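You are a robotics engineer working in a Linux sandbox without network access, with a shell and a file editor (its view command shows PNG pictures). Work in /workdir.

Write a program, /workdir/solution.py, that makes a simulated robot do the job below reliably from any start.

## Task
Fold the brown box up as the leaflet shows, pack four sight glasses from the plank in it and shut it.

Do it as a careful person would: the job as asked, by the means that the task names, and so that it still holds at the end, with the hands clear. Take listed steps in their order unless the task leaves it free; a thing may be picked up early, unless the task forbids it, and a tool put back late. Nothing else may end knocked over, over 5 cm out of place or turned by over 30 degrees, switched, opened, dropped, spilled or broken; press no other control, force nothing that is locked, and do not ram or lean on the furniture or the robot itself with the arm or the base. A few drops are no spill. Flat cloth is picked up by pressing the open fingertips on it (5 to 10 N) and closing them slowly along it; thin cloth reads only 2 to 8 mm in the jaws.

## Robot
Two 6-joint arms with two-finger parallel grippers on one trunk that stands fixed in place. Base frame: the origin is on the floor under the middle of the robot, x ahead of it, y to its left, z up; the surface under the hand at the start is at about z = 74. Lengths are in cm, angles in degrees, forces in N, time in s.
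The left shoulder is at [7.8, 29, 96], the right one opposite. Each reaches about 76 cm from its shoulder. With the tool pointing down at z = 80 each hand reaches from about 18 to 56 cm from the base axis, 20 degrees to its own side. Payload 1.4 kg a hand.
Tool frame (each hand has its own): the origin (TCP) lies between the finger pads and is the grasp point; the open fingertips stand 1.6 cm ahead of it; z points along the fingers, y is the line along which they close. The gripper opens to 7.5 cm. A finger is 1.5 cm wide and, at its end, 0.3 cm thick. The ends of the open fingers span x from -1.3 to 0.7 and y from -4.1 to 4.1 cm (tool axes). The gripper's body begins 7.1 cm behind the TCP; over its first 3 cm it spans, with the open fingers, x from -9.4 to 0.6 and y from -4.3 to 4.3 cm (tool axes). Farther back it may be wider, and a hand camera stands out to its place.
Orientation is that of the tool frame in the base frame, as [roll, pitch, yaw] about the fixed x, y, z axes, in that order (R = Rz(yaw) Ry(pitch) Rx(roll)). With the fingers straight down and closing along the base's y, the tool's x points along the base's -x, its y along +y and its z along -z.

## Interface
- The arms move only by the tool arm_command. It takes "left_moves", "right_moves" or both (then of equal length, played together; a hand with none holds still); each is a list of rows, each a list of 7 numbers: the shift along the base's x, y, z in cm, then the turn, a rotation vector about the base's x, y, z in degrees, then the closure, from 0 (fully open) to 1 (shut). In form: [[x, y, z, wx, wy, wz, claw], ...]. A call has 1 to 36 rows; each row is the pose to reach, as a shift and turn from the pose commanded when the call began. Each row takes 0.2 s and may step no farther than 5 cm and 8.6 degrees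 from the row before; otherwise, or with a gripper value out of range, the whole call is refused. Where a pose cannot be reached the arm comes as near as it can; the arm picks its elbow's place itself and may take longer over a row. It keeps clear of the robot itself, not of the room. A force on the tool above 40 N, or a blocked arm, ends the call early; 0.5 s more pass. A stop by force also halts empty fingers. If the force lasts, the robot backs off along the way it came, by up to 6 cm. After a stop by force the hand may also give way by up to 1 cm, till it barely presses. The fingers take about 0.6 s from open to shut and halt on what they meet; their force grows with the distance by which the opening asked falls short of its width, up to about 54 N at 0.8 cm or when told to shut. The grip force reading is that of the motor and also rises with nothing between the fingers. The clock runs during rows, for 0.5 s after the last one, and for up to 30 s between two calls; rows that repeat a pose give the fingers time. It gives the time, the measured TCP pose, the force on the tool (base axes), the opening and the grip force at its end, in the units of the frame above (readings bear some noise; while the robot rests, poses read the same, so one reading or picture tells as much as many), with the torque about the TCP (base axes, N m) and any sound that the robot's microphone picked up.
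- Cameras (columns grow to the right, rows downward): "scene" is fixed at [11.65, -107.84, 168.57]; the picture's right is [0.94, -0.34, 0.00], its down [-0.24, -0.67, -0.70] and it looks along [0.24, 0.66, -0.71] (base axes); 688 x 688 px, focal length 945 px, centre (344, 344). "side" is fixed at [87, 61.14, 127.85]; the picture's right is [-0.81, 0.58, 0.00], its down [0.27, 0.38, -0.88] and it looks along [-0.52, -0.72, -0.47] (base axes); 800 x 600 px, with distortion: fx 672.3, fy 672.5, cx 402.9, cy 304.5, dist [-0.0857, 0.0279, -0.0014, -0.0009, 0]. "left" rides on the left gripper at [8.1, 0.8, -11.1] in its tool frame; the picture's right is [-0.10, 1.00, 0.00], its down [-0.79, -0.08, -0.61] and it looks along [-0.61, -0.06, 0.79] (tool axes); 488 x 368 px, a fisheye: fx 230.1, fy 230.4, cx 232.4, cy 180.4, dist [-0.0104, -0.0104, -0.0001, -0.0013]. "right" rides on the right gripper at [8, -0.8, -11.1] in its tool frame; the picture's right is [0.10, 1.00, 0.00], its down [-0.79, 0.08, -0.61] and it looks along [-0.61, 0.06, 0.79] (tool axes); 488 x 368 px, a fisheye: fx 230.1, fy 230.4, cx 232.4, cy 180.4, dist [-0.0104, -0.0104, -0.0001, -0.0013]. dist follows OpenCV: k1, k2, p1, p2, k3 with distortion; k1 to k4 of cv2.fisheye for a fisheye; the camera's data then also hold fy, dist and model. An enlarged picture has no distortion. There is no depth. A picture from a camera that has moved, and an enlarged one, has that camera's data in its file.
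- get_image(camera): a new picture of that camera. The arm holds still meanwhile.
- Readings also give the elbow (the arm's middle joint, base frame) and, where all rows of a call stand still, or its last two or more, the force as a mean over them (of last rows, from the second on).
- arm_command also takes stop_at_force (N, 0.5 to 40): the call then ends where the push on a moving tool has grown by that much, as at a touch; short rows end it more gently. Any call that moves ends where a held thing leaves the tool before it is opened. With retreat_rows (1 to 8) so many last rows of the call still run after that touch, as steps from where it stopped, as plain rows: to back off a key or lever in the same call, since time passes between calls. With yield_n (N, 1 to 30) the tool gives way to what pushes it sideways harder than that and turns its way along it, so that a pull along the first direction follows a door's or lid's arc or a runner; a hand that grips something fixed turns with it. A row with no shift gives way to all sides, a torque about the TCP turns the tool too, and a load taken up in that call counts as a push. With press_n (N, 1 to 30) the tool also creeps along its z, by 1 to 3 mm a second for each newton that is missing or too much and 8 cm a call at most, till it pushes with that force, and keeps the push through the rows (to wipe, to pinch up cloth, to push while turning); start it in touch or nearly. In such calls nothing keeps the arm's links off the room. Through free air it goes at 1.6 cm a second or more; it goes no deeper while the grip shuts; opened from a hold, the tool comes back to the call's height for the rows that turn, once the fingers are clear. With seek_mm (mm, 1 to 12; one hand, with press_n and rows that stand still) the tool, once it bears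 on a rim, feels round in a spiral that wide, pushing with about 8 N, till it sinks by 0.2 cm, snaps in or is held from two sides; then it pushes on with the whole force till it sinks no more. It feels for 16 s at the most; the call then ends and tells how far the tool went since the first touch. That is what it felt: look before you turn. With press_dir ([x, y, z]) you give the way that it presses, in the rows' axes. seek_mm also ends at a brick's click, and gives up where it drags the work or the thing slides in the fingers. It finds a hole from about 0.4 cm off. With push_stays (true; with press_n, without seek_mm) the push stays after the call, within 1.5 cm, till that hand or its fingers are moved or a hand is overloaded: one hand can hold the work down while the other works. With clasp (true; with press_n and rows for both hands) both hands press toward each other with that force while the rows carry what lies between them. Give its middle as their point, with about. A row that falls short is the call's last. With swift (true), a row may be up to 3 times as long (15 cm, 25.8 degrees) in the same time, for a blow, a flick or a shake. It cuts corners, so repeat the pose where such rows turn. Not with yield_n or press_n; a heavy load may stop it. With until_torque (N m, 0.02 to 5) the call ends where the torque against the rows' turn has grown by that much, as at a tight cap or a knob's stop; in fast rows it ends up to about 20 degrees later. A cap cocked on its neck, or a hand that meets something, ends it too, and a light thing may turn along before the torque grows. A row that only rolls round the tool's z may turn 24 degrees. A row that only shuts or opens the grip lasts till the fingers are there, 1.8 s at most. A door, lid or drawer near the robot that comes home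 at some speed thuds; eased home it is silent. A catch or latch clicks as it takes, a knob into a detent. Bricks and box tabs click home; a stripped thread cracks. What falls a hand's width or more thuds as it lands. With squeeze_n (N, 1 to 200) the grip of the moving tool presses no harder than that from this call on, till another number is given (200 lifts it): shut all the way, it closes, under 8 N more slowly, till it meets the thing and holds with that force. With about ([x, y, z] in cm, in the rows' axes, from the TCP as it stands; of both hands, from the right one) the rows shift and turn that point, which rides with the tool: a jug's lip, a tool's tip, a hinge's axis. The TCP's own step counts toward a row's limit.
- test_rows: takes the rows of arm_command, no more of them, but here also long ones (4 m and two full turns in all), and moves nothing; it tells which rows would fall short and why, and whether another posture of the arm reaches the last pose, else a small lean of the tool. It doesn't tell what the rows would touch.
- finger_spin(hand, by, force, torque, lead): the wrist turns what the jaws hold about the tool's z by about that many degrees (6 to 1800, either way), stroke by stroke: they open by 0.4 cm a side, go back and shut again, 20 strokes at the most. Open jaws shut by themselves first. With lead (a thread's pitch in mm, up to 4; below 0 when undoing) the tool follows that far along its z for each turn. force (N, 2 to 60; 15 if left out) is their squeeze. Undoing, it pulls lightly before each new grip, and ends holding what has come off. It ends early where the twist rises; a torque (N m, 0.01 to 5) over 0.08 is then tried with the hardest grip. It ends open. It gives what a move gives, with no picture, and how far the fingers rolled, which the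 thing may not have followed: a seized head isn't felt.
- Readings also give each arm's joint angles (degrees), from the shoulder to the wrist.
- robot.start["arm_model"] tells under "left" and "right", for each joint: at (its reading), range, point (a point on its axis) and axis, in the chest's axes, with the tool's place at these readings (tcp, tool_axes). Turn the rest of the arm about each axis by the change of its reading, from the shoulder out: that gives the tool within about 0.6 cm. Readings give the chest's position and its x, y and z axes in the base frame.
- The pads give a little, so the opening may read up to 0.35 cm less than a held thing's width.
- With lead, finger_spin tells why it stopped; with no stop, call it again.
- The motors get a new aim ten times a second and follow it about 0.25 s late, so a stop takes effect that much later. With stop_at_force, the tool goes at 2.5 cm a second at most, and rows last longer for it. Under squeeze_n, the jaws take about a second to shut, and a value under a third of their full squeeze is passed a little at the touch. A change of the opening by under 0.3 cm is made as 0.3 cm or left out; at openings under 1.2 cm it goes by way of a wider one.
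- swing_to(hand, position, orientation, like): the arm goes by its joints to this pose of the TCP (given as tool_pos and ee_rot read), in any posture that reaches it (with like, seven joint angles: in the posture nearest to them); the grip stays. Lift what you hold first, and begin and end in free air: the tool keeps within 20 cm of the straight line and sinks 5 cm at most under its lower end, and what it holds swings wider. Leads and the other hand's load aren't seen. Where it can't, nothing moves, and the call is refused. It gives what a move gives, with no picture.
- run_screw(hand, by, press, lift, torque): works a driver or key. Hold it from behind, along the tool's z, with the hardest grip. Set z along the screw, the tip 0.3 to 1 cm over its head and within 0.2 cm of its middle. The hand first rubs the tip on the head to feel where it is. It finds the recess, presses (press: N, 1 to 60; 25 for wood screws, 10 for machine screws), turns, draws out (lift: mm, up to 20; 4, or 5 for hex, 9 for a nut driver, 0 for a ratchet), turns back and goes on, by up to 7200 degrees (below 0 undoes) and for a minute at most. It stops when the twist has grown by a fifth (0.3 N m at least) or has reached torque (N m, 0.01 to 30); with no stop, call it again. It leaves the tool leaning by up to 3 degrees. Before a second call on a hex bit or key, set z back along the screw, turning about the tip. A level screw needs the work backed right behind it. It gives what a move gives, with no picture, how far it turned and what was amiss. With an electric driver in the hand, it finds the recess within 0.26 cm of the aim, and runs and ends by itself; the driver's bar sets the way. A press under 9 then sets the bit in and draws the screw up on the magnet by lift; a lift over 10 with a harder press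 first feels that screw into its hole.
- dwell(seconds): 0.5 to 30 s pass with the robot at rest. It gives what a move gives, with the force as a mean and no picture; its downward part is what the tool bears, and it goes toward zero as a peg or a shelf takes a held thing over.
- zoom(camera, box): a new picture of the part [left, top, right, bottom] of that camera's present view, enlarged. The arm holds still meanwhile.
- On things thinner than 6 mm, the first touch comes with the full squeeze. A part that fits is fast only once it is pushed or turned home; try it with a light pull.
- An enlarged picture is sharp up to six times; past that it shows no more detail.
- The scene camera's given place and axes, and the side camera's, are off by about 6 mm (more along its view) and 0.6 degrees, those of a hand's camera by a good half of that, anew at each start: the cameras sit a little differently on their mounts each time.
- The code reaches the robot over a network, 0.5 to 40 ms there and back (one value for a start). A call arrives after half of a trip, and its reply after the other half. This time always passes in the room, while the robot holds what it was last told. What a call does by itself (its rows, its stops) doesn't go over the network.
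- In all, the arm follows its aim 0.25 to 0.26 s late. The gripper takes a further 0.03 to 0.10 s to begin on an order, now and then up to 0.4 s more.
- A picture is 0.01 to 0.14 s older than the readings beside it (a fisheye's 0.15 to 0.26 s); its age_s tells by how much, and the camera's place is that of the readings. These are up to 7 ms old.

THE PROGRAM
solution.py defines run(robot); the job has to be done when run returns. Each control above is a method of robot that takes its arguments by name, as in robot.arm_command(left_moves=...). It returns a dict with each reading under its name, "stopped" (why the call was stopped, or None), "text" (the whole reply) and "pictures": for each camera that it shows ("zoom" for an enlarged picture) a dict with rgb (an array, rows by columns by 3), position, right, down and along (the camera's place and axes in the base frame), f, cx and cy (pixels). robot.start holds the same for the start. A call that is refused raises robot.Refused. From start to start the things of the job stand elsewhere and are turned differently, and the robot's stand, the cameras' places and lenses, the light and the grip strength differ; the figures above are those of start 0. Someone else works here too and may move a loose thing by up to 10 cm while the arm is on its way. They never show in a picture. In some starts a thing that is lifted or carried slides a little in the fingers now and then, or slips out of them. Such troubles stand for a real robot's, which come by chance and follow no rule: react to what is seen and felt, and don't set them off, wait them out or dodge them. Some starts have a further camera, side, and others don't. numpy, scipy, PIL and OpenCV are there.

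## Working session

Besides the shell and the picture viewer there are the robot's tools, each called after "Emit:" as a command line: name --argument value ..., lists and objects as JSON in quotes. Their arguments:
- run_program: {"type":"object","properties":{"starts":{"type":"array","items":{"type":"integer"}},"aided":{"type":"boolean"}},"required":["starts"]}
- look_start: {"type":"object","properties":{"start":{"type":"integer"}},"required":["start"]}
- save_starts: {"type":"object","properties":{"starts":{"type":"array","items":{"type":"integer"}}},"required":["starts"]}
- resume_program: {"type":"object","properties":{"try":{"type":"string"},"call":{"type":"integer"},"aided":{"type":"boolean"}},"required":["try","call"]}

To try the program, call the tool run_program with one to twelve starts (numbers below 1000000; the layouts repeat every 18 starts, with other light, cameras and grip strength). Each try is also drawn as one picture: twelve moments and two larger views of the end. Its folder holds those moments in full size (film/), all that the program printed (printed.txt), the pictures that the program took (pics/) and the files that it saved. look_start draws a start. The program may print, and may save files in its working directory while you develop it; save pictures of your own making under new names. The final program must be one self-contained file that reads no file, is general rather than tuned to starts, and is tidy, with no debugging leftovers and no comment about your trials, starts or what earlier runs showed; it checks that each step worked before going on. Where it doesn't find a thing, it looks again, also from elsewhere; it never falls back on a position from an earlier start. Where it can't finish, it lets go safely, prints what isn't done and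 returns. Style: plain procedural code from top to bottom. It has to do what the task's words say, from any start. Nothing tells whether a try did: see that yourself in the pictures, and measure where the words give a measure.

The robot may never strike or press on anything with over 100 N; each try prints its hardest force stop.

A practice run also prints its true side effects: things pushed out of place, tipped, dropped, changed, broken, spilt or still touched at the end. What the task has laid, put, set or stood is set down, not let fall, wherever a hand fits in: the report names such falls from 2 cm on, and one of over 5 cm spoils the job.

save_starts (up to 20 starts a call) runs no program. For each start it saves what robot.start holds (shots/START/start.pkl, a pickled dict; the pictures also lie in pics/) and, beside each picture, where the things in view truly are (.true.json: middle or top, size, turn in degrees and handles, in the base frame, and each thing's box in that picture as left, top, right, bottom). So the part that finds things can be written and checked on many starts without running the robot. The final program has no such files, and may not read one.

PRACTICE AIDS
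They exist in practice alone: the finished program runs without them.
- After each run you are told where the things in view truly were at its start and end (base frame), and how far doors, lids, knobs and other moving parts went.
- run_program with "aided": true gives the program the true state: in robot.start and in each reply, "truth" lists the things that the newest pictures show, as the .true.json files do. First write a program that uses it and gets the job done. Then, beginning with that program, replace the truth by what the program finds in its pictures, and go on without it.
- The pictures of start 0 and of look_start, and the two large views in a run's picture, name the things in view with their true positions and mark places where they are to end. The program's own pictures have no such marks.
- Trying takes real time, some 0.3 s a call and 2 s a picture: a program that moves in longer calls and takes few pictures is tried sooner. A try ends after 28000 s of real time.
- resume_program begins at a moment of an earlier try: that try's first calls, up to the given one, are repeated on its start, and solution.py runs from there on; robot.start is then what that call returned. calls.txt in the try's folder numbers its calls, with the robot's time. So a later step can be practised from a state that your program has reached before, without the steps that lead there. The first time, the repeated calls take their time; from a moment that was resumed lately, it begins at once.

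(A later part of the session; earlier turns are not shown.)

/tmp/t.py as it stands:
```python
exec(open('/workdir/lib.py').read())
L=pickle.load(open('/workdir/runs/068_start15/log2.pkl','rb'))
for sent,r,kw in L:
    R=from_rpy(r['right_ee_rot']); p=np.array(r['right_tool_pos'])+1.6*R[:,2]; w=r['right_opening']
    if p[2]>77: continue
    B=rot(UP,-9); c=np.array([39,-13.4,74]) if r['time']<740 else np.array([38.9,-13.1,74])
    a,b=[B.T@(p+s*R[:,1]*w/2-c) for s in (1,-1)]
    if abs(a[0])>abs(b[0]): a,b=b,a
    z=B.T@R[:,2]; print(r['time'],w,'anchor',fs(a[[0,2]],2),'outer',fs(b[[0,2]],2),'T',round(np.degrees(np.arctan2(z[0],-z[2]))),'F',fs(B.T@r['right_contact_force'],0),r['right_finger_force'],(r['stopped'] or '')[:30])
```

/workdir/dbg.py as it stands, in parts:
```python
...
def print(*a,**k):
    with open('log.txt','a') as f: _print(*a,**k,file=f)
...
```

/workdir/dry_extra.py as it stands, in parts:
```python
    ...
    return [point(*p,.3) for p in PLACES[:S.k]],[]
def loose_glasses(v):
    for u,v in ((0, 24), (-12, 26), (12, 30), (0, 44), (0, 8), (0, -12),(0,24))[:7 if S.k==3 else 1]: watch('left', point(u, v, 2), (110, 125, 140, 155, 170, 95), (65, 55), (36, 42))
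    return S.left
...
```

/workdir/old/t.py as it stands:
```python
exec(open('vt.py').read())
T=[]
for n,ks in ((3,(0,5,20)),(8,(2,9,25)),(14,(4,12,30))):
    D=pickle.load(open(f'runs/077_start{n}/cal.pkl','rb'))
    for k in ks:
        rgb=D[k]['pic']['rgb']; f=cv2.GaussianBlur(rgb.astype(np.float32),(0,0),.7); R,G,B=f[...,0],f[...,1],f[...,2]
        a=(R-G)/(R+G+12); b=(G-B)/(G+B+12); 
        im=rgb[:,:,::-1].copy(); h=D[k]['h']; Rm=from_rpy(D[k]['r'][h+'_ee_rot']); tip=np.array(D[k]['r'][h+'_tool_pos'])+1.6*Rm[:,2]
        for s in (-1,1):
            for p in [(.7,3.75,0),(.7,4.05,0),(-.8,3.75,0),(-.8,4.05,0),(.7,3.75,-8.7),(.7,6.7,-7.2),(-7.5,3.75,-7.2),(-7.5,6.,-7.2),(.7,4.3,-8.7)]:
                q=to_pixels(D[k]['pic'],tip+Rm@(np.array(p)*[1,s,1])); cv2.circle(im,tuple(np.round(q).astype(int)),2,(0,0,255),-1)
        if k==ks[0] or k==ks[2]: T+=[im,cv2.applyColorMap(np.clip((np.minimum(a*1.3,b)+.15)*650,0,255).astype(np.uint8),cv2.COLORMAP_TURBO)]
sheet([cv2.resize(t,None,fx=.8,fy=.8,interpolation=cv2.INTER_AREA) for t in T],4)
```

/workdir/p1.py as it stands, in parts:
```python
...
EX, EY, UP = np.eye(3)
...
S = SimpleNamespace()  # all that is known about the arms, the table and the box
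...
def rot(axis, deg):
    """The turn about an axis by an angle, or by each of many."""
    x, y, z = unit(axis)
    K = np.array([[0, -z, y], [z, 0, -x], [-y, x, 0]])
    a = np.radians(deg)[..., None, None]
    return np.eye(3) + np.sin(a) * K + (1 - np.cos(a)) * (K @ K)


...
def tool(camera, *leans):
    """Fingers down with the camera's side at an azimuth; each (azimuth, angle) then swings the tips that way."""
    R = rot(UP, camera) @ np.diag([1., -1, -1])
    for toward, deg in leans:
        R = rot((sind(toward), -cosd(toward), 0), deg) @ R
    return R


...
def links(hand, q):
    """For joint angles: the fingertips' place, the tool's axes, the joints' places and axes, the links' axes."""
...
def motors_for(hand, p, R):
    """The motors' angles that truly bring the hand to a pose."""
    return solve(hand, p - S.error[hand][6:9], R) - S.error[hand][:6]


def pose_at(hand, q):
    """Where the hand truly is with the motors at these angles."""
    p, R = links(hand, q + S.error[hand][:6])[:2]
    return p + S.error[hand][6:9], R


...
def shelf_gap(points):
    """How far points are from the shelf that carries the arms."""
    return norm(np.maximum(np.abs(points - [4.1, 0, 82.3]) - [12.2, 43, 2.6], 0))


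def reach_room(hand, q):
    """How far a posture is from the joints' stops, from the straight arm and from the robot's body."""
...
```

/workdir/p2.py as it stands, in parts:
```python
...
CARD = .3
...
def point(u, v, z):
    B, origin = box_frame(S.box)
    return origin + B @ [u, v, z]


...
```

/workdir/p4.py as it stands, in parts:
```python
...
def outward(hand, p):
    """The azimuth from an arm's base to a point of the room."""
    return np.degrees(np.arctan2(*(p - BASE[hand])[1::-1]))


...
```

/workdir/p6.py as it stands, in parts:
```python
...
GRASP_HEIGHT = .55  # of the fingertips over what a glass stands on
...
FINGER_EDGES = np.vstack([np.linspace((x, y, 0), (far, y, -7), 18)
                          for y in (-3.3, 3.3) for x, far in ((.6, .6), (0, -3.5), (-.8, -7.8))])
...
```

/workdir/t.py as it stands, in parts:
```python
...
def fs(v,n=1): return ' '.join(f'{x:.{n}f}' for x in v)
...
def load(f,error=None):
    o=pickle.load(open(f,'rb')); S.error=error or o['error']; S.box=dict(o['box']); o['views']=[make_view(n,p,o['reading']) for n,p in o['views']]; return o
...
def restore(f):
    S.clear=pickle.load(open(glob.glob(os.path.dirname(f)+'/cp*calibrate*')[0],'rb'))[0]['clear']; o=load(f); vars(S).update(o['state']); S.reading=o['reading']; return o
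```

View /workdir/view/a.png

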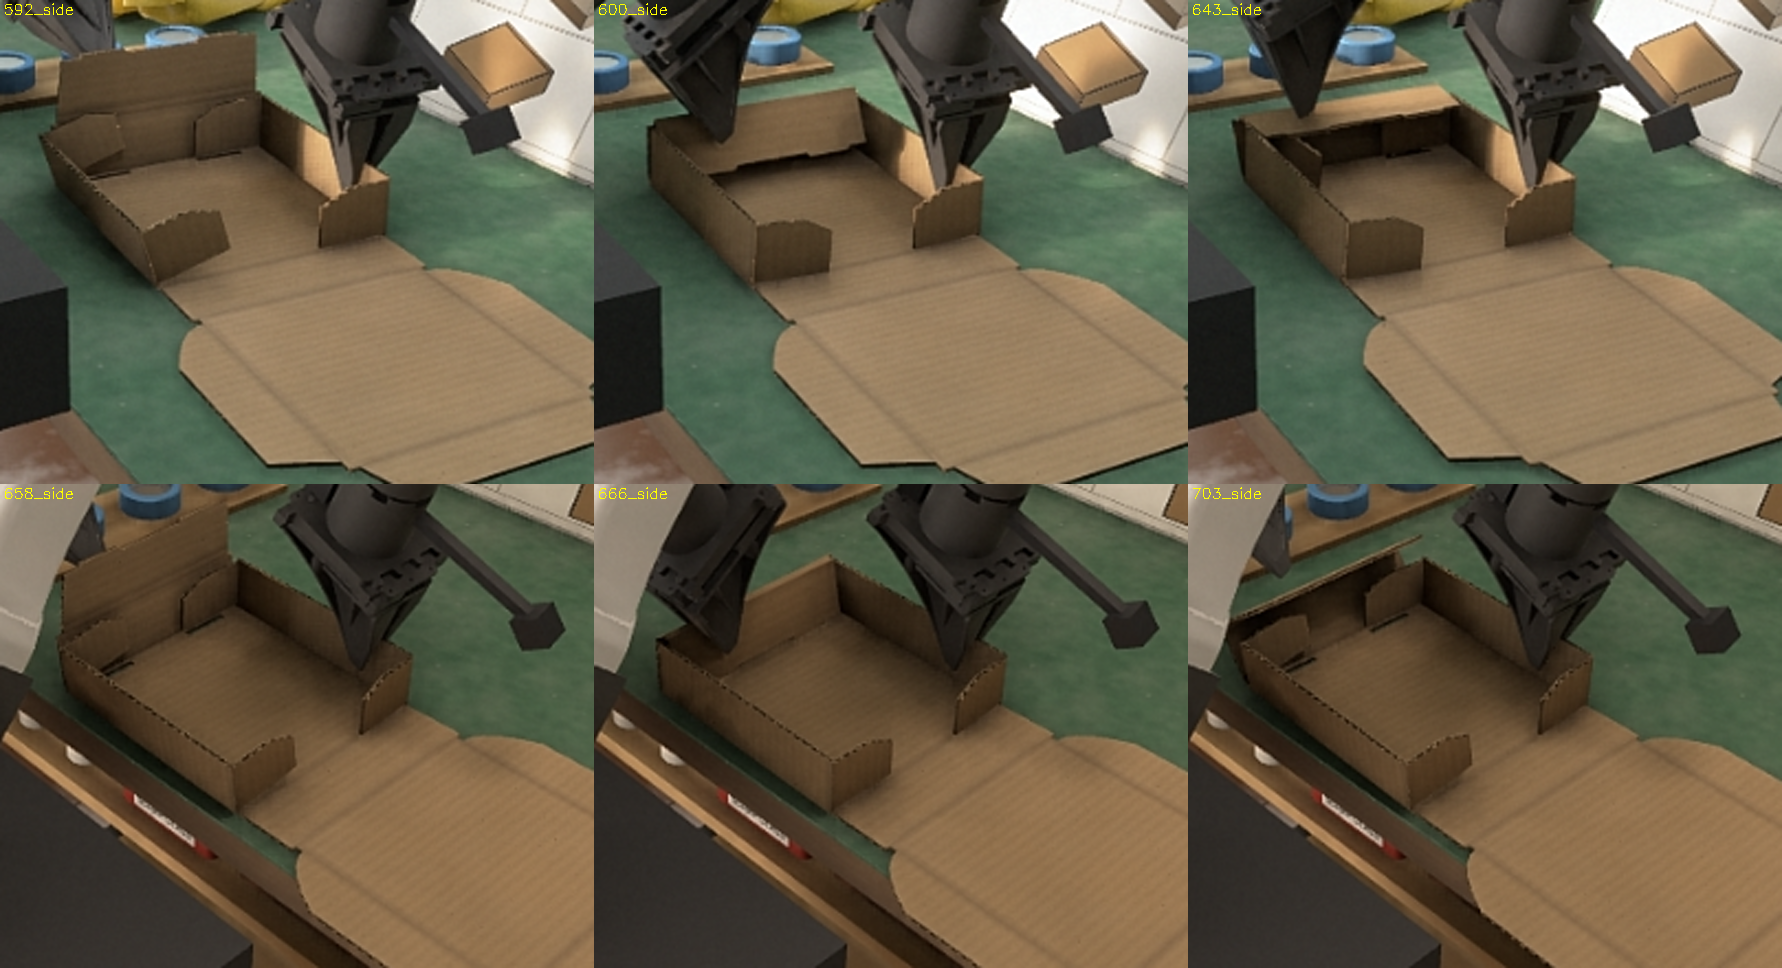

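```bash
cd /workdir; for s in 54 56 57 59 60 61 62 65 67 68 70 71; do echo "=== $s"; grep -E "^bend|see raise_wall" runs/104_start$s/log.txt | sed -E 's/ box [^(]*\([^)]*\)//; s/== see raise_wall:[0-9]+ #[0-9]+ t[0-9]+/  ->/; s/== held #[0-9]+ t[0-9]+//' | cut -c1-150 | paste - - | awk '$2>20' ; done
python3 - <<'E'
import pickle,glob
for d in sorted(glob.glob('/workdir/runs/10[234]_start*')):
    out=[]
    for f in sorted(glob.glob(d+'/look*.pkl')):
        o=pickle.load(open(f,'rb'))
        if 'roll_front' in o['where'] and 'pinch' in o['where']:
            t=o['stale']; out=[f"{k[:9]} {t[k]:.0f}" for k in ('near','far','near front ear','far front ear') if k in t]; break
    print(d[-12:],out)
E
```

```text
=== 54
  -> N 10(11) Nbe 8(5)	bend 11 gap 2.3 w 6.3 6.14/23 5.68/17 5.12/20  N 63
  -> N 29(30)	  -> N 53(54)
bend 54 gap 4.0 w 4.36 3.56/21 1.55/15 0.96/21 1.82/22  N 122 Nbe 1	  -> N 73(76)
  -> F 8(11) Fbe 6(5)	bend 11 gap 2.3 w 6.34 6.2/18 5.87/20 5.25/17  F 63
  -> F 28(33)	bend 33 gap 3.0 w 6.3 5.45/15 4.16/15 3.56/20 3.3/22 2.81/29 2.51/32 2.24/30  F 82
  -> F 46(43)	  -> F 61(52)
bend 52 gap 3.9 w 4.36 4.03/19 2.9/18 1.91/16 1.88/18  F 140 Ffe -11 Fbe -11	  -> F 83(81) Ffe 0(0) Fbe -0(1)
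=== 56
  -> N 17(18) Nbe 10(4)	bend 18 gap 2.5 w 6.3 6.05/17 5.31/17 4.42/16  N 63
  -> N 30(37)	bend 37 gap 3.1 w 6.33 5.78/22 4.65/16 2.25/17 1.46/24  N 133 Nbe -0
  -> N 78(83) Nbe 6(7)	  -> F 8(12) N 76(83) Fbe 5(4)
bend 35 gap 3.0 w 6.22 5.87/21 5.14/20 4.0/18 3.4/19 2.72/18 2.31/21 1.82/21 1.44/20  F 134 Fbe -0	  -> F 79(78) N 76(83) Fbe 5(5)
=== 57
  -> N 5(5) Nbe 5(4)	  -> N 22(25) Nbe 15(4)
bend 25 gap 2.7 w 6.3 5.8/18 4.53/12 3.77/18 3.48/24 3.25/23 2.73/27 2.25/29 1.93/28  N 78	  -> N 45(46) Nbe 15(3)
bend 46 gap 3.5 w 4.03 3.3/19 2.9/23 0.97/15 1.73/19  N 128 Nbe 0	  -> N 73(73) Nbe 7(3)
bend 32 gap 2.9 w 6.65 6.2/20 5.0/20 3.45/14 3.17/22 2.62/24 2.25/29 1.93/32  F 90	  -> F 52(48)
bend 48 gap 3.7 w 4.05 3.75/21 2.85/17 1.5/14 1.8/18  F 134 Fbe -0	  -> F 79(75) Fbe 5(6)
bend 75 gap 4.5 w 5.05 4.45/22 3.1/18 1.9/16 2.2/17  F 138 Ffe -8 Fbe -8	  -> F 81(78) Ffe 0(0) Fbe -0(-0)
=== 59
  -> N 6(7) Nbe 8(8)	bend 7 gap 2.3 w 6.32 6.24/20 5.88/18 4.88/16  N 50
  -> N 25(24)	bend 24 gap 2.6 w 6.28 5.82/20 4.78/16 3.82/15 3.52/26 3.16/26 2.5/30 1.94/28 1.22/11  N 111 Nbe 4
  -> N 64(49) Nbe 7(3)	bend 49 gap 3.7 w 3.98 3.38/20 3.0/19 1.36/17 1.84/22  N 141 Nfe -15 Nbe -16
  -> N 84(86) Nfe 0(0) Nbe 0(-1)	  -> F 14(15) Fbe 8(3)
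bend 33 gap 3.0 w 6.56 6.0/19 4.68/19 2.16/15 1.36/18  F 137 Ffe -6 Fbe -6	  -> F 81(82) Ffe -0(0) Fbe 1(4)
=== 60
  -> N 11(16) Nfe 4(0)	bend 16 gap 2.4 w 6.37 6.24/24 5.44/17 4.13/15  N 48
  -> N 24(30)	bend 30 gap 2.8 w 6.27 5.95/20 5.09/18 4.06/16 3.65/20 3.26/22 2.91/26 2.53/27 2.02/28 1.28/17  N 108
  -> N 60(57)	bend 57 gap 4.2 w 4.67 4.22/16 2.56/11 1.38/11 1.98/18  N 120 Nfe 2
  -> N 67(67) Nfe 4(0)	bend 67 gap 4.5 w 5.09 4.38/14 2.88/11 0.48/13 1.89/19  N 128 Nfe 0
  -> N 75(76) Nfe 4(0)	  -> F 9(11) Fbe 7(7)
bend 31 gap 2.9 w 6.27 5.73/21 4.22/13 3.81/18 3.55/24 3.2/24 2.75/26 2.4/29 2.11/28  F 78	  -> F 44(45)
bend 45 gap 3.5 w 4.0 3.46/21 2.37/21 1.34/15 1.63/20  F 130 Fbe 0	  -> F 74(74) Fbe 5(5)
bend 74 gap 4.5 w 5.02 4.32/24 3.26/23 2.05/17 2.11/16  F 146 Ffe -27 Fbe -27	  -> F 87(86) Ffe -10(0) Fbe -10(-3)
=== 61
  -> N 9(9) Nbe 7(5)	bend 9 gap 2.3 w 6.08 5.98/20 5.64/18 5.17/19  N 62
  -> N 28(26)	bend 26 gap 2.7 w 6.29 5.85/21 5.1/20 3.3/13 3.02/23 2.37/28 1.79/19 1.14/19  N 112 Nbe 4
  -> N 66(69) Nbe 6(7)	bend 69 gap 4.5 w 5.1 4.26/21 3.25/19 2.68/18 2.34/20  N 144 Nfe -23 Nbe -22
  -> N 85(88) Nfe -8(0) Nbe -6(-5)	  -> F 9(11) Nfe -8(0) Fbe 7(6)
bend 34 gap 3.0 w 6.71 6.27/22 5.17/22 3.93/11 3.46/18 3.12/20 2.76/28 2.42/32 2.21/26  F 86	  -> F 49(48) Nfe -8(0)
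bend 48 gap 3.7 w 4.06 3.59/21 3.28/24 0.57/15 1.74/17  F 128 Fbe 0	  -> F 73(72) Nfe -8(0) Fbe 5(6)
bend 72 gap 4.5 w 5.02 4.39/21 3.64/26 2.65/19 2.03/15  F 143 Ffe -20 Fbe -20	  -> F 86(86) Ffe -7(0) Nfe -8(0) Fbe -6(-4)
=== 62
  -> N 9(10) Nbe 9(7)	bend 10 gap 2.3 w 6.06 5.95/22 5.64/24 4.46/17  N 50
  -> N 27(26)	bend 26 gap 2.7 w 6.25 5.9/22 4.6/8 3.88/21 3.4/20 3.15/24 2.48/30 2.04/28 1.19/18  N 112 Nbe 4
  -> N 64(58) Nbe 8(3)	  ->
bend 64 gap 4.5 w 5.02 4.56/23 3.37/17 2.66/21 2.07/21  N 146 Nfe -28 Nbe -28	  -> N 87(88) Nfe -11(0) Nbe -10(-8)
  -> F 11(14) Nfe -11(0) Fbe 7(5)	bend 14 gap 2.4 w 6.62 6.45/21 5.98/21 4.95/21  F 60
  -> F 30(36) Nfe -11(0)	bend 36 gap 3.1 w 5.94 5.52/19 3.54/13 3.5/18 3.3/24 2.84/25 2.41/30 2.3/29  F 82
  -> F 47(47) Nfe -11(0)	bend 47 gap 3.6 w 4.0 3.66/19 3.3/24 1.93/18 1.74/19  F 140 Ffe -12 Fbe -13
  -> F 83(83) Ffe 1(0) Nfe -11(0) Fbe -0(1)	
=== 65
  -> N 3(2)	  -> N 14(14) Nbe 10(8)
  -> N 67(70) Nbe 7(8)	bend 70 gap 4.5 w 5.0 4.07/12 2.92/17 2.12/18 2.07/23  N 138 Nfe -9 Nbe -10
  -> N 82(85) Nfe 0(0) Nbe -1(0)	  -> F 9(11) Fbe 5(4)
bend 29 gap 2.8 w 6.23 5.83/22 5.15/27 4.16/15 3.74/17 3.35/18 2.68/16 2.2/20 1.67/21 1.3/22  F 120 Fbe 1	  -> F 70(70) Fbe 5(6)
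bend 70 gap 4.5 w 5.02 4.19/20 3.2/21 1.91/19 2.2/18  F 137 Ffe -6 Fbe -6	  -> F 80(80) Ffe -0(0) Fbe -1(1)
=== 67
  -> N 11(11) Nbe 7(5)	bend 11 gap 2.3 w 6.26 6.1/22 5.24/17 4.02/16  N 46
  -> N 22(20)	bend 20 gap 2.5 w 6.26 5.86/20 4.86/17 3.67/19  N 63
  -> N 32(31)	bend 31 gap 2.9 w 3.4 2.73/21 1.76/15 0.3/17 1.22/20  N 117 Nbe 2
  -> N 65(66) Nbe 6(5)	bend 66 gap 4.5 w 5.05 4.43/19 3.27/16 2.02/14 2.24/18  N 137 Nfe -6 Nbe -6
  -> N 80(82) Nfe -0(0) Nbe 1(1)	  -> F 12(15) Fbe 7(6)
  -> F 18(21)	bend 21 gap 2.5 w 6.29 5.81/19 3.94/8 3.89/17 3.62/21 3.38/22 3.1/24 2.94/26 2.94/23 2.83/23  F 54
  -> F 24(28)	bend 28 gap 2.8 w 6.21 5.78/19 4.24/12 3.75/20 3.59/22 3.32/24 3.08/26 2.97/27 2.81/26  F 70
  -> F 36(38)	bend 38 gap 3.2 w 3.7 2.67/19 2.43/22 1.13/14 1.54/19  F 133 Fbe -0
  -> F 77(78) Fbe 5(5)	
=== 68
  -> N 9(8) Nbe 7(4)	bend 8 gap 2.3 w 5.94 5.82/22 5.46/21 4.95/19  N 59
  -> N 27(28)	bend 28 gap 2.8 w 5.91 5.37/22 4.32/16 3.51/19 3.24/23 2.55/28 1.95/30 1.14/20  N 111 Nbe 4
  -> N 65(66) Nbe 6(8)	bend 66 gap 4.5 w 5.07 4.11/18 3.06/20 2.28/25 2.25/21  N 144 Nfe -24 Nbe -24
  -> N 86(88) Nfe -8(0) Nbe -7(-5)	  -> F 10(12) Nfe -8(0) Fbe 7(6)
  -> F 32(39) Nfe -8(0)	bend 39 gap 3.2 w 6.63 5.94/19 4.95/18 2.79/13 2.1/20 1.59/19  F 135 Fbe -2
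  -> F 80(79) Nfe -8(0) Fbe 4(5)	
=== 70
  -> N 8(8) Nbe 7(5)	bend 8 gap 2.3 w 6.4 6.27/20 5.92/21 5.25/20  N 64
  -> N 30(28)	bend 28 gap 2.8 w 6.27 5.89/25 5.15/23 1.86/16 1.44/22  N 136 Nfe -4 Nbe -3
  -> N 80(84) Nfe -1(0) Nbe 3(4)	  -> F 7(10) Fbe 5(4)
bend 29 gap 2.8 w 6.3 6.05/19 5.41/17 4.54/16 4.1/18 3.78/18 3.39/21 3.2/27 2.56/38 2.56/30 2.53/26  F 75	  -> F 41(39)
bend 39 gap 3.2 w 3.74 2.91/20 2.18/17 1.22/16 1.44/20  F 124 Fbe 1	  -> F 70(68) Fbe 5(6)
bend 68 gap 4.5 w 5.09 4.26/20 3.26/22 2.46/18 2.27/17  F 146 Ffe -28 Fbe -28	  -> F 87(88) Ffe -10(0) Fbe -10(-1)
=== 71
  -> N 17(15) Nbe 10(2)	bend 15 gap 2.4 w 6.36 6.05/21 4.33/12 3.93/20  N 49
  -> N 22(32) Nbe 10(3)	bend 32 gap 2.9 w 6.54 6.24/21 4.06/14 3.67/18 3.38/22 3.06/25 2.75/25 2.11/29 1.77/28  N 86
  -> N 49(51)	bend 51 gap 3.8 w 4.39 3.69/19 3.25/21 1.99/16 1.79/18  N 136 Nfe -3 Nbe -3
  -> N 80(85) Nbe 4(4)	  -> F 7(11) Fbe 5(5)
bend 25 gap 2.7 w 6.27 6.05/20 4.86/15 3.93/16 3.72/19 3.47/21 2.98/24 2.92/25 2.91/22 2.84/24  F 55	  -> F 27(27)
bend 27 gap 2.7 w 5.58 5.02/20 3.57/12 3.3/21 2.99/22 2.24/28 1.62/25 1.22/23  F 110	  -> F 64(59) N 79(85)
bend 59 gap 4.3 w 4.67 4.27/24 2.94/13 2.07/20 1.9/19  F 129 Fbe -1	  -> F 78(77) N 79(85)
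/102_start18 ['near 80', 'far 81', 'near fron 77', 'far front 92']
/102_start19 ['near 82', 'far 81', 'near fron 81', 'far front 92']
/102_start20 ['near 83', 'far 82', 'near fron 70', 'far front 92']
/102_start21 ['near 83', 'far 82', 'near fron 69', 'far front 86']
/102_start23 ['near 82', 'far 82', 'near fron 82', 'far front 82']
/102_start24 ['near 73', 'far 80', 'near fron 72', 'far front 75']
/102_start26 ['near 78', 'far 79', 'near fron 66', 'far front 72']
/102_start31 []
/102_start32 []
/102_start33 ['near 82', 'far 83', 'near fron 72', 'far front 74']
/102_start34 ['near 76', 'far 75', 'near fron 70', 'far front 91']
/102_start35 ['near 82', 'far 74', 'near fron 79', 'far front 91']
/103_start36 ['near 82', 'far 81', 'near fron 89', 'far front 92']
/103_start38 ['near 82', 'far 76', 'near fron 89', 'far front 91']
/103_start40 ['near 80', 'far 80', 'near fron 89', 'far front 92']
/103_start41 ['near 81', 'far 82', 'near fron 85', 'far front 92']
/103_start42 ['near 78', 'far 77', 'near fron 89', 'far front 91']
/103_start43 ['near 82', 'far 83', 'near fron 86', 'far front 92']
/103_start45 ['near 83', 'far 77', 'near fron 89', 'far front 90']
/103_start46 ['near 78', 'far 84', 'near fron 93', 'far front 90']
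/103_start47 ['near 79', 'far 80', 'near fron 90', 'far front 92']
/103_start48 ['near 84', 'far 80', 'near fron 89', 'far front 89']
/103_start49 ['near 77', 'far 81', 'near fron 89', 'far front 92']
/103_start50 ['near 82', 'far 76', 'near fron 90', 'far front 88']
/104_start54 ['near 74', 'far 82', 'near fron 85', 'far front 92']
/104_start56 ['near 78', 'far 80', 'near fron 89', 'far front 91']
/104_start57 ['near 73', 'far 81', 'near fron 89', 'far front 92']
/104_start59 ['near 82', 'far 81', 'near fron 89', 'far front 92']
/104_start60 ['near 75', 'far 82', 'near fron 89', 'far front 88']
/104_start61 ['near 83', 'far 83', 'near fron 89', 'far front 92']
/104_start62 ['near 82', 'far 82', 'near fron 89', 'far front 91']
/104_start65 ['near 82', 'far 80', 'near fron 89', 'far front 91']
/104_start67 ['near 80', 'far 78', 'near fron 90', 'far front 87']
/104_start68 ['near 82', 'far 80', 'near fron 89', 'far front 90']
/104_start70 ['near 80', 'far 82', 'near fron 90', 'far front 92']
/104_start71 ['near 80', 'far 78', 'near fron 89', 'far front 91']
```

```bash
cd /workdir; grep -A70 'bend_back_wall done' runs/104_start59/log.txt | cut -c1-230 | head -90; cat z10.py; cat ed.py
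```

```text
-- bend_back_wall done #703 t956 cpu 2
== see glasses_in_box:1554 #707 t962 box 37.2 -9.4 -15 (e -0.73 -0.29 0.1) in 99(94) lid 14(0)
in box []
loose [[37.9, 15.8, 74.8], [30.1, 15.8, 74.8], [45.7, 15.9, 74.8], [22.3, 15.8, 74.8]]
way left 4.3 0.24 -0.29 -0.93 30.1 15.8 74.8
glass error -1.40 -0.10 0.00   glass l -13.51 22.85 1.25 |e -0.2 0.0 -0.1 |r 0 0 0 |F 0 0 0 | 5.16 23.0
== see set_glass:1651 #730 t992 box 37.2 -9.4 -15 (e -0.75 -0.41 0.4) bk 17(29) lid 14(0)
  set l 2.22 -2.70 0.67 |e -1.0 0.6 -0.2 |r -1 -1 -1 |F -3 2 7 | 5.16 23.2
== see glasses_in_box:1554 #738 t1002 box 37.2 -9.5 -15 (e -0.82 -0.25 0.2) lid 14(0)
in box [[2.8, -2.8]]
loose [[37.9, 15.9, 74.8], [45.7, 15.9, 74.8], [22.3, 15.8, 74.8]]
way left 4.3 0.19 -0.08 -0.98 37.9 15.9 74.8
glass error -1.45 -0.10 0.00   glass l -5.72 24.97 1.25 |e -0.2 -0.0 -0.1 |r 0 0 -0 |F -1 -0 2 | 5.14 21.5
== see set_glass:1651 #761 t1031 box 37.2 -9.5 -15 (e -0.87 -0.32 0.4) bk 17(29)
  set l -4.10 -2.62 0.79 |e -0.8 0.7 -0.1 |r -1 -1 -1 |F -4 3 12 | 5.14 22.5
== see glasses_in_box:1554 #769 t1040 box 37.2 -9.5 -15 (e -0.83 -0.30 0.1) lid 14(0)
in box [[-3.4, -2.7], [2.8, -2.9]]
loose [[45.7, 15.9, 74.8], [22.3, 15.8, 74.8]]
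way left 4.2 0.20 -0.07 -0.98 45.7 15.9 74.8
glass error -1.50 -0.05 0.00   glass l 1.83 27.39 1.14 |e -0.3 0.2 -0.2 |r 0 -0 0 |F -0 1 1 | 5.14 22.5
== see set_glass:1651 #792 t1070 box 37.2 -9.5 -15 (e -0.98 -0.31 -0.5) bk 17(30)
  set l 2.51 3.80 0.71 |e -0.9 0.6 -0.1 |r -1 -1 -1 |F -0 1 10 | 5.14 22.7
== see glasses_in_box:1554 #800 t1079 box 37.2 -9.5 -15 (e -0.90 -0.32 -0.2) lid 14(0)
in box [[2.4, 3.1], [-3.5, -2.7], [2.7, -2.9]]
loose [[22.3, 15.8, 74.8]]
way left 2.1 -0.01 -0.29 -0.96 22.3 15.8 74.8
   SHORT left hand out of reach, approached as far as the arm can row 15 (row 15: the arm would meet the robot's body; short by 0.4 cm and 0.0 degrees) succeeds:1798 pack_glasses:1674 close_in:1621 hover:782 go:776
glass error -1.20 0.15 0.00    SHORT left hand out of reach, approached as far as the arm can row 3 (row 3: the arm would meet the robot's body; short by 1.6 cm and 0.0 degrees) succeeds:1798 pack_glasses:1677 pick_glass:1631
   SHORT left hand out of reach, approached as far as the arm can row 1 (row 1: the arm would meet the robot's body; short by 1.7 cm and 2.0 degrees) succeeds:1798 pack_glasses:1677 pick_glass:1631
   SHORT left hand out of reach, approached as far as the arm can row 1 (row 1: the arm would meet the robot's body; short by 1.7 cm and 2.0 degrees) succeeds:1798 pack_glasses:1677 pick_glass:1631
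   SHORT left hand out of reach, approached as far as the arm can row 1 (row 1: the arm would meet the robot's body; short by 0.8 cm and 1.0 degrees) succeeds:1798 pack_glasses:1677 pick_glass:1633
   SHORT left hand out of reach, approached as far as the arm can row 1 (row 1: the arm would meet the robot's body; short by 1.7 cm and 1.0 degrees) succeeds:1798 pack_glasses:1677 pick_glass:1633
   SHORT left hand out of reach, approached as far as the arm can row 1 (row 1: the arm would meet the robot's body; short by 2.4 cm and 1.0 degrees) succeeds:1798 pack_glasses:1677 pick_glass:1633
   SHORT left hand out of reach, approached as far as the arm can row 1 (row 1: the arm would meet the robot's body; short by 3.3 cm and 1.0 degrees) succeeds:1798 pack_glasses:1677 pick_glass:1633
Trouble: an arm could not get where it was sent
['pack_glasses:1677', 'pick_glass:1633', 'move:310', 'move_hands:304', 'move_hands:304', 'move_hands:304', 'move_hands:299']
== trouble #816 t1095 box 37.2 -9.5 -15 (e -0.90 -0.32 -0.2)
== see take_stock:832 #825 t1106 box 37.2 -9.5 -15 (e -1.20 -0.56 0.4) bk 17(27) lid 14(0)
== stock #825 t1106 box 37.2 -9.5 -15 (e -1.20 -0.56 0.4) bk 17(27) lid 14(0)
== see glasses_in_box:1554 #829 t1112 box 37.2 -9.5 -15 (e -0.80 -0.39 0.0) lid 14(0)
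in box [[-3.5, -2.5], [2.7, -2.6], [2.4, 3.3]]
loose [[22.3, 15.6, 74.8]]
way left 2.1 -0.01 -0.29 -0.96 22.3 15.6 74.8
glass error -1.20 -0.00 0.00    SHORT left hand out of reach, approached as far as the arm can row 2 (row 2: the arm would meet the robot's body; short by 0.4 cm and 0.0 degrees) succeeds:1798 pack_glasses:1677 pick_glass:1631
   SHORT left hand out of reach, approached as far as the arm can row 1 (row 1: the arm would meet the robot's body; short by 1.9 cm and 1.0 degrees) succeeds:1798 pack_glasses:1677 pick_glass:1631
   SHORT left hand out of reach, approached as far as the arm can row 1 (row 1: the arm would meet the robot's body; short by 1.9 cm and 1.0 degrees) succeeds:1798 pack_glasses:1677 pick_glass:1631
   SHORT left hand out of reach, approached as far as the arm can row 1 (row 1: the arm would meet the robot's body; short by 1.8 cm and 1.0 degrees) succeeds:1798 pack_glasses:1677 pick_glass:1631
   SHORT left hand out of reach, approached as far as the arm can row 1 (row 1: the arm would meet the robot's body; short by 0.8 cm and 1.0 degrees) succeeds:1798 pack_glasses:1677 pick_glass:1633
   SHORT left hand out of reach, approached as far as the arm can row 1 (row 1: the arm would meet the robot's body; short by 1.7 cm and 1.0 degrees) succeeds:1798 pack_glasses:1677 pick_glass:1633
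   SHORT left hand out of reach, approached as far as the arm can row 1 (row 1: the arm would meet the robot's body; short by 2.6 cm and 1.0 degrees) succeeds:1798 pack_glasses:1677 pick_glass:1633
   SHORT left hand out of reach, approached as far as the arm can row 1 (row 1: the arm would meet the robot's body; short by 3.4 cm and 1.0 degrees) succeeds:1798 pack_glasses:1677 pick_glass:1633
Trouble: an arm could not get where it was sent
['pack_glasses:1677', 'pick_glass:1633', 'move:310', 'move_hands:304', 'move_hands:304', 'move_hands:304', 'move_hands:299']
== trouble #845 t1128 box 37.2 -9.5 -15 (e -0.80 -0.39 0.0)
== see take_stock:832 #854 t1138 box 37.2 -9.5 -15 (e -1.09 -0.50 0.5) bk 17(27) lid 14(0)
== stock #854 t1138 box 37.2 -9.5 -15 (e -1.09 -0.50 0.5) bk 17(27) lid 14(0)
== see glasses_in_box:1554 #858 t1145 box 37.2 -9.5 -15 (e -0.75 -0.38 0.1) bk 17(27) lid 14(0)
in box [[2.7, -2.7], [2.3, 3.3], [-3.6, -2.5]]
loose [[22.5, 15.6, 74.8]]
way left 2.3 -0.01 -0.29 -0.96 22.5 15.6 74.8
glass error -1.05 0.30 0.00    SHORT left hand out of reach, approached as far as the arm can row 3 (row 3: the arm would meet the robot's body; short by 0.4 cm and 0.0 degrees) succeeds:1798 pack_glasses:1677 pick_glass:1631
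   SHORT left hand out of reach, approached as far as the arm can row 1 (row 1: the arm would meet the robot's body; short by 1.1 cm and 2.0 degrees) succeeds:1798 pack_glasses:1677 pick_glass:1632 trim:329
   SHORT left hand out of reach, approached as far as the arm can row 2 (row 2: the arm would meet the robot's body; short by 1.0 cm and 0.0 degrees) succeeds:1798 pack_glasses:1677 pick_glass:1633
   SHORT left hand out of reach, approached as far as the arm can row 1 (row 1: the arm would meet the robot's body; short by 2.0 cm and 1.0 degrees) succeeds:1798 pack_glasses:1677 pick_glass:1633
   SHORT left hand out of reach, approached as far as the arm can row 1 (row 1: the arm would meet the robot's body; short by 2.0 cm and 1.0 degrees) succeeds:1798 pack_glasses:1677 pick_glass:1633
   SHORT left hand out of reach, approached as far as the arm can row 1 (row 1: the arm would meet the robot's body; short by 2.0 cm and 1.0 degrees) succeeds:1798 pack_glasses:1677 pick_glass:1633
  glass l -20.27 21.29 3.19 |e -0.1 0.1 -0.1 |r -0 -0 0 |F 2 -1 0 | 0.0 9.4
== see glasses_in_box:1554 #880 t1175 box 37.2 -9.5 -15 (e -0.86 -0.47 0.1) bk 17(27) lid 14(0)
in box [[2.3, 3.2], [-3.6, -2.5], [2.7, -2.7]]
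loose [[22.2, 15.6, 74.8]]
way left 1.9 -0.01 -0.29 -0.96 22.2 15.6 74.8
exec(open('/workdir/t.py').read())
for run,n,g in (('103_start50',723,(21.5,14.1)),('103_start43',843,(21.6,7.3)),('103_start41',None,(22.9,15.8)),('102_start32',None,(21.5,14.1)),('102_start23',None,(22.9,15.8))):
    f=f'runs/{run}/look{n:04d}.pkl' if n else sorted(glob.glob(f'runs/{run}/look*'))[-1]
    restore(f)
    if not n: S.box.update({name: 90. for name in PANELS if name.endswith(' ear') or name in ('far','near','front','top','inner')},x=38,y=-12,psi=-10,z=0,pitch=0,roll=0,back=24,lid=0)
    foot=np.array([*g,74.8]); goal=point(-3.3,3.1,CARD); offs=np.arange(-120,121,10); o=[]
    for hand in HANDS:
        for lean in (-20,-10,0,12,22,32,42,52):
            r=[]
            for p in (foot,goal):
                R = rot(UP, outward(hand, p) + offs) @ tool(180, (0, lean))
                q = np.array([motors_for(hand, p + (GRASP_HEIGHT + h) * UP, R) for h in (0, 7)]); rr=reach_room(hand,q).min(0); r.append((rr.max(),offs[rr.argmax()]))
            o.append(f'{hand[0]}{lean}:{r[0][0]:.1f}@{r[0][1]}/{r[1][0]:.0f}')
    h,R,R2=way_of_carrying(foot,goal,[]); q=motors_for(h,foot+.55*UP,R)
    print(run,h,R[:,2].round(2),reach_room(h,q).round(1),fs(q,0),'|',*o)
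def sub(f,a,b):
    s=open('/workdir/'+f).read(); assert s.count(a)==1,(f,s.count(a),a); open('/workdir/'+f,'w').write(s.replace(a,b))
def between(f,a,b,new):
    """replace from the start of a up to the start of b"""
    s=open('/workdir/'+f).read(); assert s.count(a)==1,(f,s.count(a),a); i=s.index(a); j=s.index(b,i+1) if b else len(s); open('/workdir/'+f,'w').write(s[:i]+new+s[j:])
```

```bash
cd /workdir; cat > z14.py <<'E'
exec(open('/workdir/t.py').read())
for run,n,g in (('104_start59',800,(22.3,15.8)),('104_start61',None,(21.6,7.3)),('104_start68',None,(21.5,14.1))):
    fl=sorted(glob.glob(f'runs/{run}/look*'))
    f=f'runs/{run}/look{n:04d}.pkl' if n else [x for x in fl if 'loose_glasses' in pickle.load(open(x,'rb'))['where']][-1]
    restore(f); print(run,S.error['left'][:9].round(1))
    foot=np.array([*g,74.8]); goal=point(-3.3,3.1,CARD); offs=np.arange(-110,111,10); hand='left'
    for lean in (-18,-13,-8,-3,2,7,17,27):
        o=[]
        for p in (foot,goal):
            R = rot(UP, outward(hand, p) + offs) @ tool(180, (0, lean))
            q = np.array([motors_for(hand, p + (GRASP_HEIGHT + h) * UP, R) for h in (0, 7)]); rr=reach_room(hand,q).min(0)
            shelf = [shelf_gap(tips[..., None, :] + 1.2 * FINGER_EDGES @ np.swapaxes(axes, -1, -2)).min((0, 2)) - .5 for tips, axes in (links(hand, q)[:2], pose_at(hand, q))]
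            o.append(np.min([rr,*shelf],0))
        print(lean,fs(o[0][4:].clip(-1,9),1),'| goal',o[1].max().round(1))
    print(outward(hand,foot),offs[4:])
E
python3 z14.py; grep -E "^way|SHORT" runs/104_start6[18]/log.txt | cut -c1-200
```

```text
104_start59 [ 0.  -0.1  1.1  4.  -1.  -1.6  1.1 -0.   0. ]
-18 -0.6 -0.6 1.2 1.5 1.5 1.7 2.0 2.4 2.9 3.4 4.0 4.1 4.2 3.6 3.0 2.5 2.1 1.8 1.6 | goal 13.8
-13 -0.6 -0.6 1.2 1.5 1.5 1.7 2.0 2.4 2.9 3.4 3.5 3.5 3.6 3.6 3.0 2.5 2.1 1.7 1.6 | goal 13.5
-8 -0.6 -0.6 1.3 1.5 1.5 1.7 2.0 2.4 2.8 2.8 2.8 2.9 3.0 3.1 3.0 2.5 2.0 1.7 1.5 | goal 13.3
-3 -0.6 -0.4 1.3 1.5 1.5 1.7 2.0 2.4 2.3 2.3 2.3 2.4 2.5 2.6 2.7 2.5 2.0 1.7 1.5 | goal 12.0
2 -0.6 -0.2 1.4 1.4 1.4 1.5 1.7 1.7 1.7 1.7 1.7 1.8 1.9 2.0 2.1 2.2 1.8 1.6 1.4 | goal 11.9
7 -0.5 0.0 1.4 1.3 1.2 1.1 1.0 0.9 0.9 0.9 1.0 1.0 1.1 1.2 1.4 1.5 1.4 1.2 1.2 | goal 12.6
17 -0.3 0.5 1.4 1.1 0.7 -0.8 -0.9 -0.9 -0.9 -0.9 -0.8 -0.8 -0.7 -0.6 -0.4 -0.3 -0.2 -0.0 0.7 | goal 12.7
27 0.4 0.9 1.5 0.9 0.3 -1.0 -1.0 -1.0 -1.0 -1.0 -1.0 -1.0 -1.0 -1.0 -1.0 -1.0 -1.0 -1.0 -1.0 | goal 13.0
-41.061260916148804 [-70 -60 -50 -40 -30 -20 -10   0  10  20  30  40  50  60  70  80  90 100 110]
104_start61 [ 0.1  1.1  0.2  1.7  2.5 -1.2  0.9 -1.   0.6]
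-18 -1.0 -1.0 -0.7 -0.6 -0.5 -0.5 -0.2 0.1 0.5 1.1 1.7 2.4 3.2 3.1 2.5 2.0 1.5 1.1 0.8 | goal 14.5
-13 -1.0 -1.0 -0.6 -0.6 -0.5 -0.4 -0.2 0.1 0.5 1.1 1.7 2.4 3.1 3.1 2.5 1.9 1.4 1.0 0.7 | goal 14.4
-8 -1.0 -1.0 -0.6 -0.6 -0.5 -0.4 -0.2 0.1 0.5 1.0 1.6 2.3 3.0 3.0 2.4 1.8 1.3 0.9 0.6 | goal 14.1
-3 -1.0 -1.0 -0.6 -0.6 -0.4 -0.4 -0.2 0.1 0.5 1.0 1.6 2.3 2.8 2.9 2.3 1.8 1.3 0.8 0.5 | goal 13.1
2 -1.0 -0.8 -0.5 -0.5 -0.4 -0.3 -0.2 0.1 0.4 0.8 1.3 1.8 2.4 2.3 1.7 1.2 0.8 0.6 0.3 | goal 11.6
7 -1.0 -0.5 -0.5 -0.5 -0.3 -0.4 -0.4 -0.3 -0.1 0.2 0.5 1.0 1.5 1.4 0.8 0.4 0.1 0.0 -0.2 | goal 12.8
17 -0.5 -0.5 -0.5 -0.5 -0.4 -0.6 -1.0 -0.9 -0.8 -0.7 -0.6 -0.5 -0.3 -0.5 -0.6 -0.6 -0.6 -0.6 -0.6 | goal 13.3
27 -0.5 -0.5 -0.5 -0.3 -0.4 -0.6 -1.0 -1.0 -1.0 -1.0 -1.0 -1.0 -1.0 -1.0 -1.0 -1.0 -1.0 -1.0 -1.0 | goal 13.5
-55.50219050874995 [-70 -60 -50 -40 -30 -20 -10   0  10  20  30  40  50  60  70  80  90 100 110]
104_start68 [-0.6  0.2  0.7  1.8  2.2 -2.1  0.6 -0.5  0.1]
-18 -1.0 -0.6 -0.6 0.2 0.3 0.6 0.9 1.4 1.8 2.4 3.0 3.6 3.7 3.1 2.4 1.9 1.4 1.1 0.8 | goal 15.5
-13 -0.7 -0.6 -0.6 0.3 0.4 0.6 0.9 1.4 1.8 2.3 3.0 3.6 3.7 3.0 2.4 1.9 1.4 1.1 0.8 | goal 15.4
-8 -0.6 -0.6 -0.5 0.3 0.4 0.6 1.0 1.4 1.8 2.3 2.9 3.4 3.5 3.0 2.4 1.9 1.4 1.1 0.8 | goal 15.3
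-3 -0.6 -0.6 -0.4 0.4 0.5 0.7 1.0 1.4 1.8 2.3 2.8 2.9 3.0 3.0 2.4 1.9 1.4 1.1 0.8 | goal 14.3
2 -0.5 -0.5 -0.2 0.4 0.5 0.6 0.8 1.1 1.5 2.0 2.3 2.4 2.5 2.5 2.0 1.6 1.2 0.9 0.7 | goal 13.3
7 -0.5 -0.5 -0.1 0.5 0.3 0.3 0.4 0.5 0.8 1.2 1.6 1.7 1.8 1.6 1.1 0.8 0.6 0.5 0.4 | goal 13.6
17 -0.5 -0.5 0.2 0.3 -0.2 -0.8 -0.7 -0.7 -0.6 -0.5 -0.4 -0.3 -0.1 -0.3 -0.6 -0.6 -0.5 -0.5 -0.4 | goal 14.9
27 -0.5 -0.1 0.4 0.3 -0.6 -1.0 -1.0 -1.0 -1.0 -1.0 -1.0 -1.0 -1.0 -1.0 -1.0 -1.0 -1.0 -1.0 -1.0 | goal 14.9
-45.7298430640241 [-70 -60 -50 -40 -30 -20 -10   0  10  20  30  40  50  60  70  80  90 100 110]
runs/104_start61/log.txt:   SHORT right hand out of reach, approached as far as the arm can row 21 (row 21: the arm would meet the other arm; short by 1.1 cm and 1.0 degrees) succeeds:1798 make_front:
runs/104_start61/log.txt:way left 4.3 0.22 -0.30 -0.93 29.8 6.8 74.8
runs/104_start61/log.txt:way left 4.3 0.17 -0.13 -0.98 37.6 6.2 74.8
runs/104_start61/log.txt:way left 4.3 0.18 -0.11 -0.98 45.4 5.7 74.8
runs/104_start61/log.txt:way left 3.5 -0.05 -0.00 -1.00 21.9 7.4 74.8
runs/104_start68/log.txt:way left 4.3 0.22 -0.30 -0.93 29.2 14.7 74.8
runs/104_start68/log.txt:way left 4.3 0.26 -0.13 -0.96 37.0 15.0 74.8
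runs/104_start68/log.txt:way left 4.2 0.19 -0.07 -0.98 44.7 15.2 74.8
runs/104_start68/log.txt:way left 3.6 -0.05 -0.00 -1.00 21.3 14.4 74.8
```

```bash
cd /workdir; for s in 54 56 60 61 62 65 68 70 71; do echo "$s: $(grep -E '^  set' runs/104_start$s/log.txt | sed -E 's/.*\|e ([^|]*)\|r[^|]*\|F ([^|]*)\|.*/e \1 F \2;/' | tr '\n' ' ') $(grep '^in box' runs/104_start$s/log.txt | tail -1)"; done; grep -E "lid|bk" runs/104_start59/log.txt | head -20 | cut -c1-160
```

```text
54: e 0.2 -0.2 -0.1  F 1 -0 1 ; e 0.2 -0.3 0.4  F -4 4 1 ; e 0.1 -0.1 -0.2  F 0 -0 1 ; e 0.4 -0.1 -0.0  F -2 2 1 ;  in box [[-2.4, 2.9], [4.0, 2.5], [-2.4, -4.0], [4.1, -3.7]]
56: e 0.0 0.0 0.0  F -3 2 3 ; e 0.0 -0.1 0.1  F -4 5 1 ; e 0.1 -0.2 0.2  F -1 0 3 ; e 0.2 -0.1 0.5  F 0 0 1 ;  in box [[-2.5, 2.9], [3.6, 2.6], [-2.6, -3.4], [3.8, -3.6]]
60: e 0.0 0.1 0.1  F -3 2 2 ; e 0.2 -0.3 0.1  F 0 0 1 ; e 0.3 -0.1 0.1  F -2 1 0 ; e 0.2 -0.0 0.1  F -1 1 0 ;  in box [[3.5, 2.4], [-2.9, 2.9], [-2.8, -3.8], [3.7, -3.5]]
61: e 0.4 -0.6 0.3  F -1 2 1 ; e 0.3 -0.2 0.2  F -1 -0 0 ; e 0.0 -0.1 0.3  F -2 1 1 ; e 0.4 -0.3 -0.2  F -3 3 -0 ;  in box [[3.9, 2.9], [-2.4, 2.3], [-3.0, -3.8], [4.0, -4.1]]
62: e 0.1 -0.2 0.1  F -2 2 1 ; e 0.2 -0.0 0.1  F -1 2 1 ; e 0.1 -0.0 0.1  F -2 1 0 ; e 0.1 0.0 0.0  F -1 0 4 ;  in box [[3.4, 3.0], [-2.7, 3.0], [-2.6, -3.3], [3.7, -3.4]]
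65: e 0.2 -0.2 0.3  F -1 1 1 ; e 0.2 -0.2 0.0  F -3 3 0 ; e 0.0 0.1 0.1  F -2 -0 -0 ; e -0.0 -0.2 0.6  F 0 1 1 ;  in box [[-3.3, 3.1], [3.3, 2.8], [-2.6, -3.6], [3.8, -3.5]]
68: e 0.2 -0.1 0.2  F 1 -0 1 ; e 0.1 -0.1 0.3  F 1 -1 5 ; e 0.1 -0.1 0.3  F -2 1 4 ; e 0.1 -0.1 0.2  F -3 2 4 ;  in box [[3.4, 2.8], [-2.9, 2.9], [-2.9, -3.5], [3.9, -3.2]]
70: e 0.2 -0.0 0.1  F -3 2 0 ; e 0.1 -0.3 0.2  F -1 0 0 ; e -0.1 -0.1 0.1  F -5 5 4 ; e 0.1 -0.2 0.2  F -1 2 3 ;  in box [[3.5, 2.8], [3.7, -3.2], [-2.9, 2.9], [-2.6, -3.8]]
71: e 0.4 -0.0 0.1  F 1 1 1 ; e 0.2 -0.2 0.2  F -0 0 5 ; e 0.2 -0.1 0.4  F 0 -1 4 ; e 0.3 -0.0 0.1  F -1 -1 0 ;  in box [[-2.9, 2.6], [3.7, 2.6], [-2.8, -3.7], [4.1, -3.6]]
0.1 0.0 -0.1 == 90 #492 t659 box 38.2 -13.9 -18 (e -0.76 -0.31 -1.9) F 91 fr 90 top 3 bk 3
-- fold_lid_flaps done #683 t920 cpu 10
== pitched #695 t940 box 34.7 -17.7 -16 tilt 68 Nbe 79 in 93 bk 25
== see take_stock:832 #703 t956 box 37.2 -9.4 -15 (e -1.36 -0.52 0.3) Nbe 85(80) top 80(86) bk 17(31) lid 14(0)
== stock #703 t956 box 37.2 -9.4 -15 (e -1.36 -0.52 0.3) bk 17(31) lid 14(0)
== see glasses_in_box:1554 #707 t962 box 37.2 -9.4 -15 (e -0.73 -0.29 0.1) in 99(94) lid 14(0)
== see set_glass:1651 #730 t992 box 37.2 -9.4 -15 (e -0.75 -0.41 0.4) bk 17(29) lid 14(0)
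== see glasses_in_box:1554 #738 t1002 box 37.2 -9.5 -15 (e -0.82 -0.25 0.2) lid 14(0)
== see set_glass:1651 #761 t1031 box 37.2 -9.5 -15 (e -0.87 -0.32 0.4) bk 17(29)
== see glasses_in_box:1554 #769 t1040 box 37.2 -9.5 -15 (e -0.83 -0.30 0.1) lid 14(0)
== see set_glass:1651 #792 t1070 box 37.2 -9.5 -15 (e -0.98 -0.31 -0.5) bk 17(30)
== see glasses_in_box:1554 #800 t1079 box 37.2 -9.5 -15 (e -0.90 -0.32 -0.2) lid 14(0)
== see take_stock:832 #825 t1106 box 37.2 -9.5 -15 (e -1.20 -0.56 0.4) bk 17(27) lid 14(0)
== stock #825 t1106 box 37.2 -9.5 -15 (e -1.20 -0.56 0.4) bk 17(27) lid 14(0)
== see glasses_in_box:1554 #829 t1112 box 37.2 -9.5 -15 (e -0.80 -0.39 0.0) lid 14(0)
== see take_stock:832 #854 t1138 box 37.2 -9.5 -15 (e -1.09 -0.50 0.5) bk 17(27) lid 14(0)
== stock #854 t1138 box 37.2 -9.5 -15 (e -1.09 -0.50 0.5) bk 17(27) lid 14(0)
== see glasses_in_box:1554 #858 t1145 box 37.2 -9.5 -15 (e -0.75 -0.38 0.1) bk 17(27) lid 14(0)
== see glasses_in_box:1554 #880 t1175 box 37.2 -9.5 -15 (e -0.86 -0.47 0.1) bk 17(27) lid 14(0)
== see take_stock:832 #905 t1201 box 37.2 -9.5 -15 (e -1.22 -0.57 0.4) bk 17(27) lid 14(0)
```

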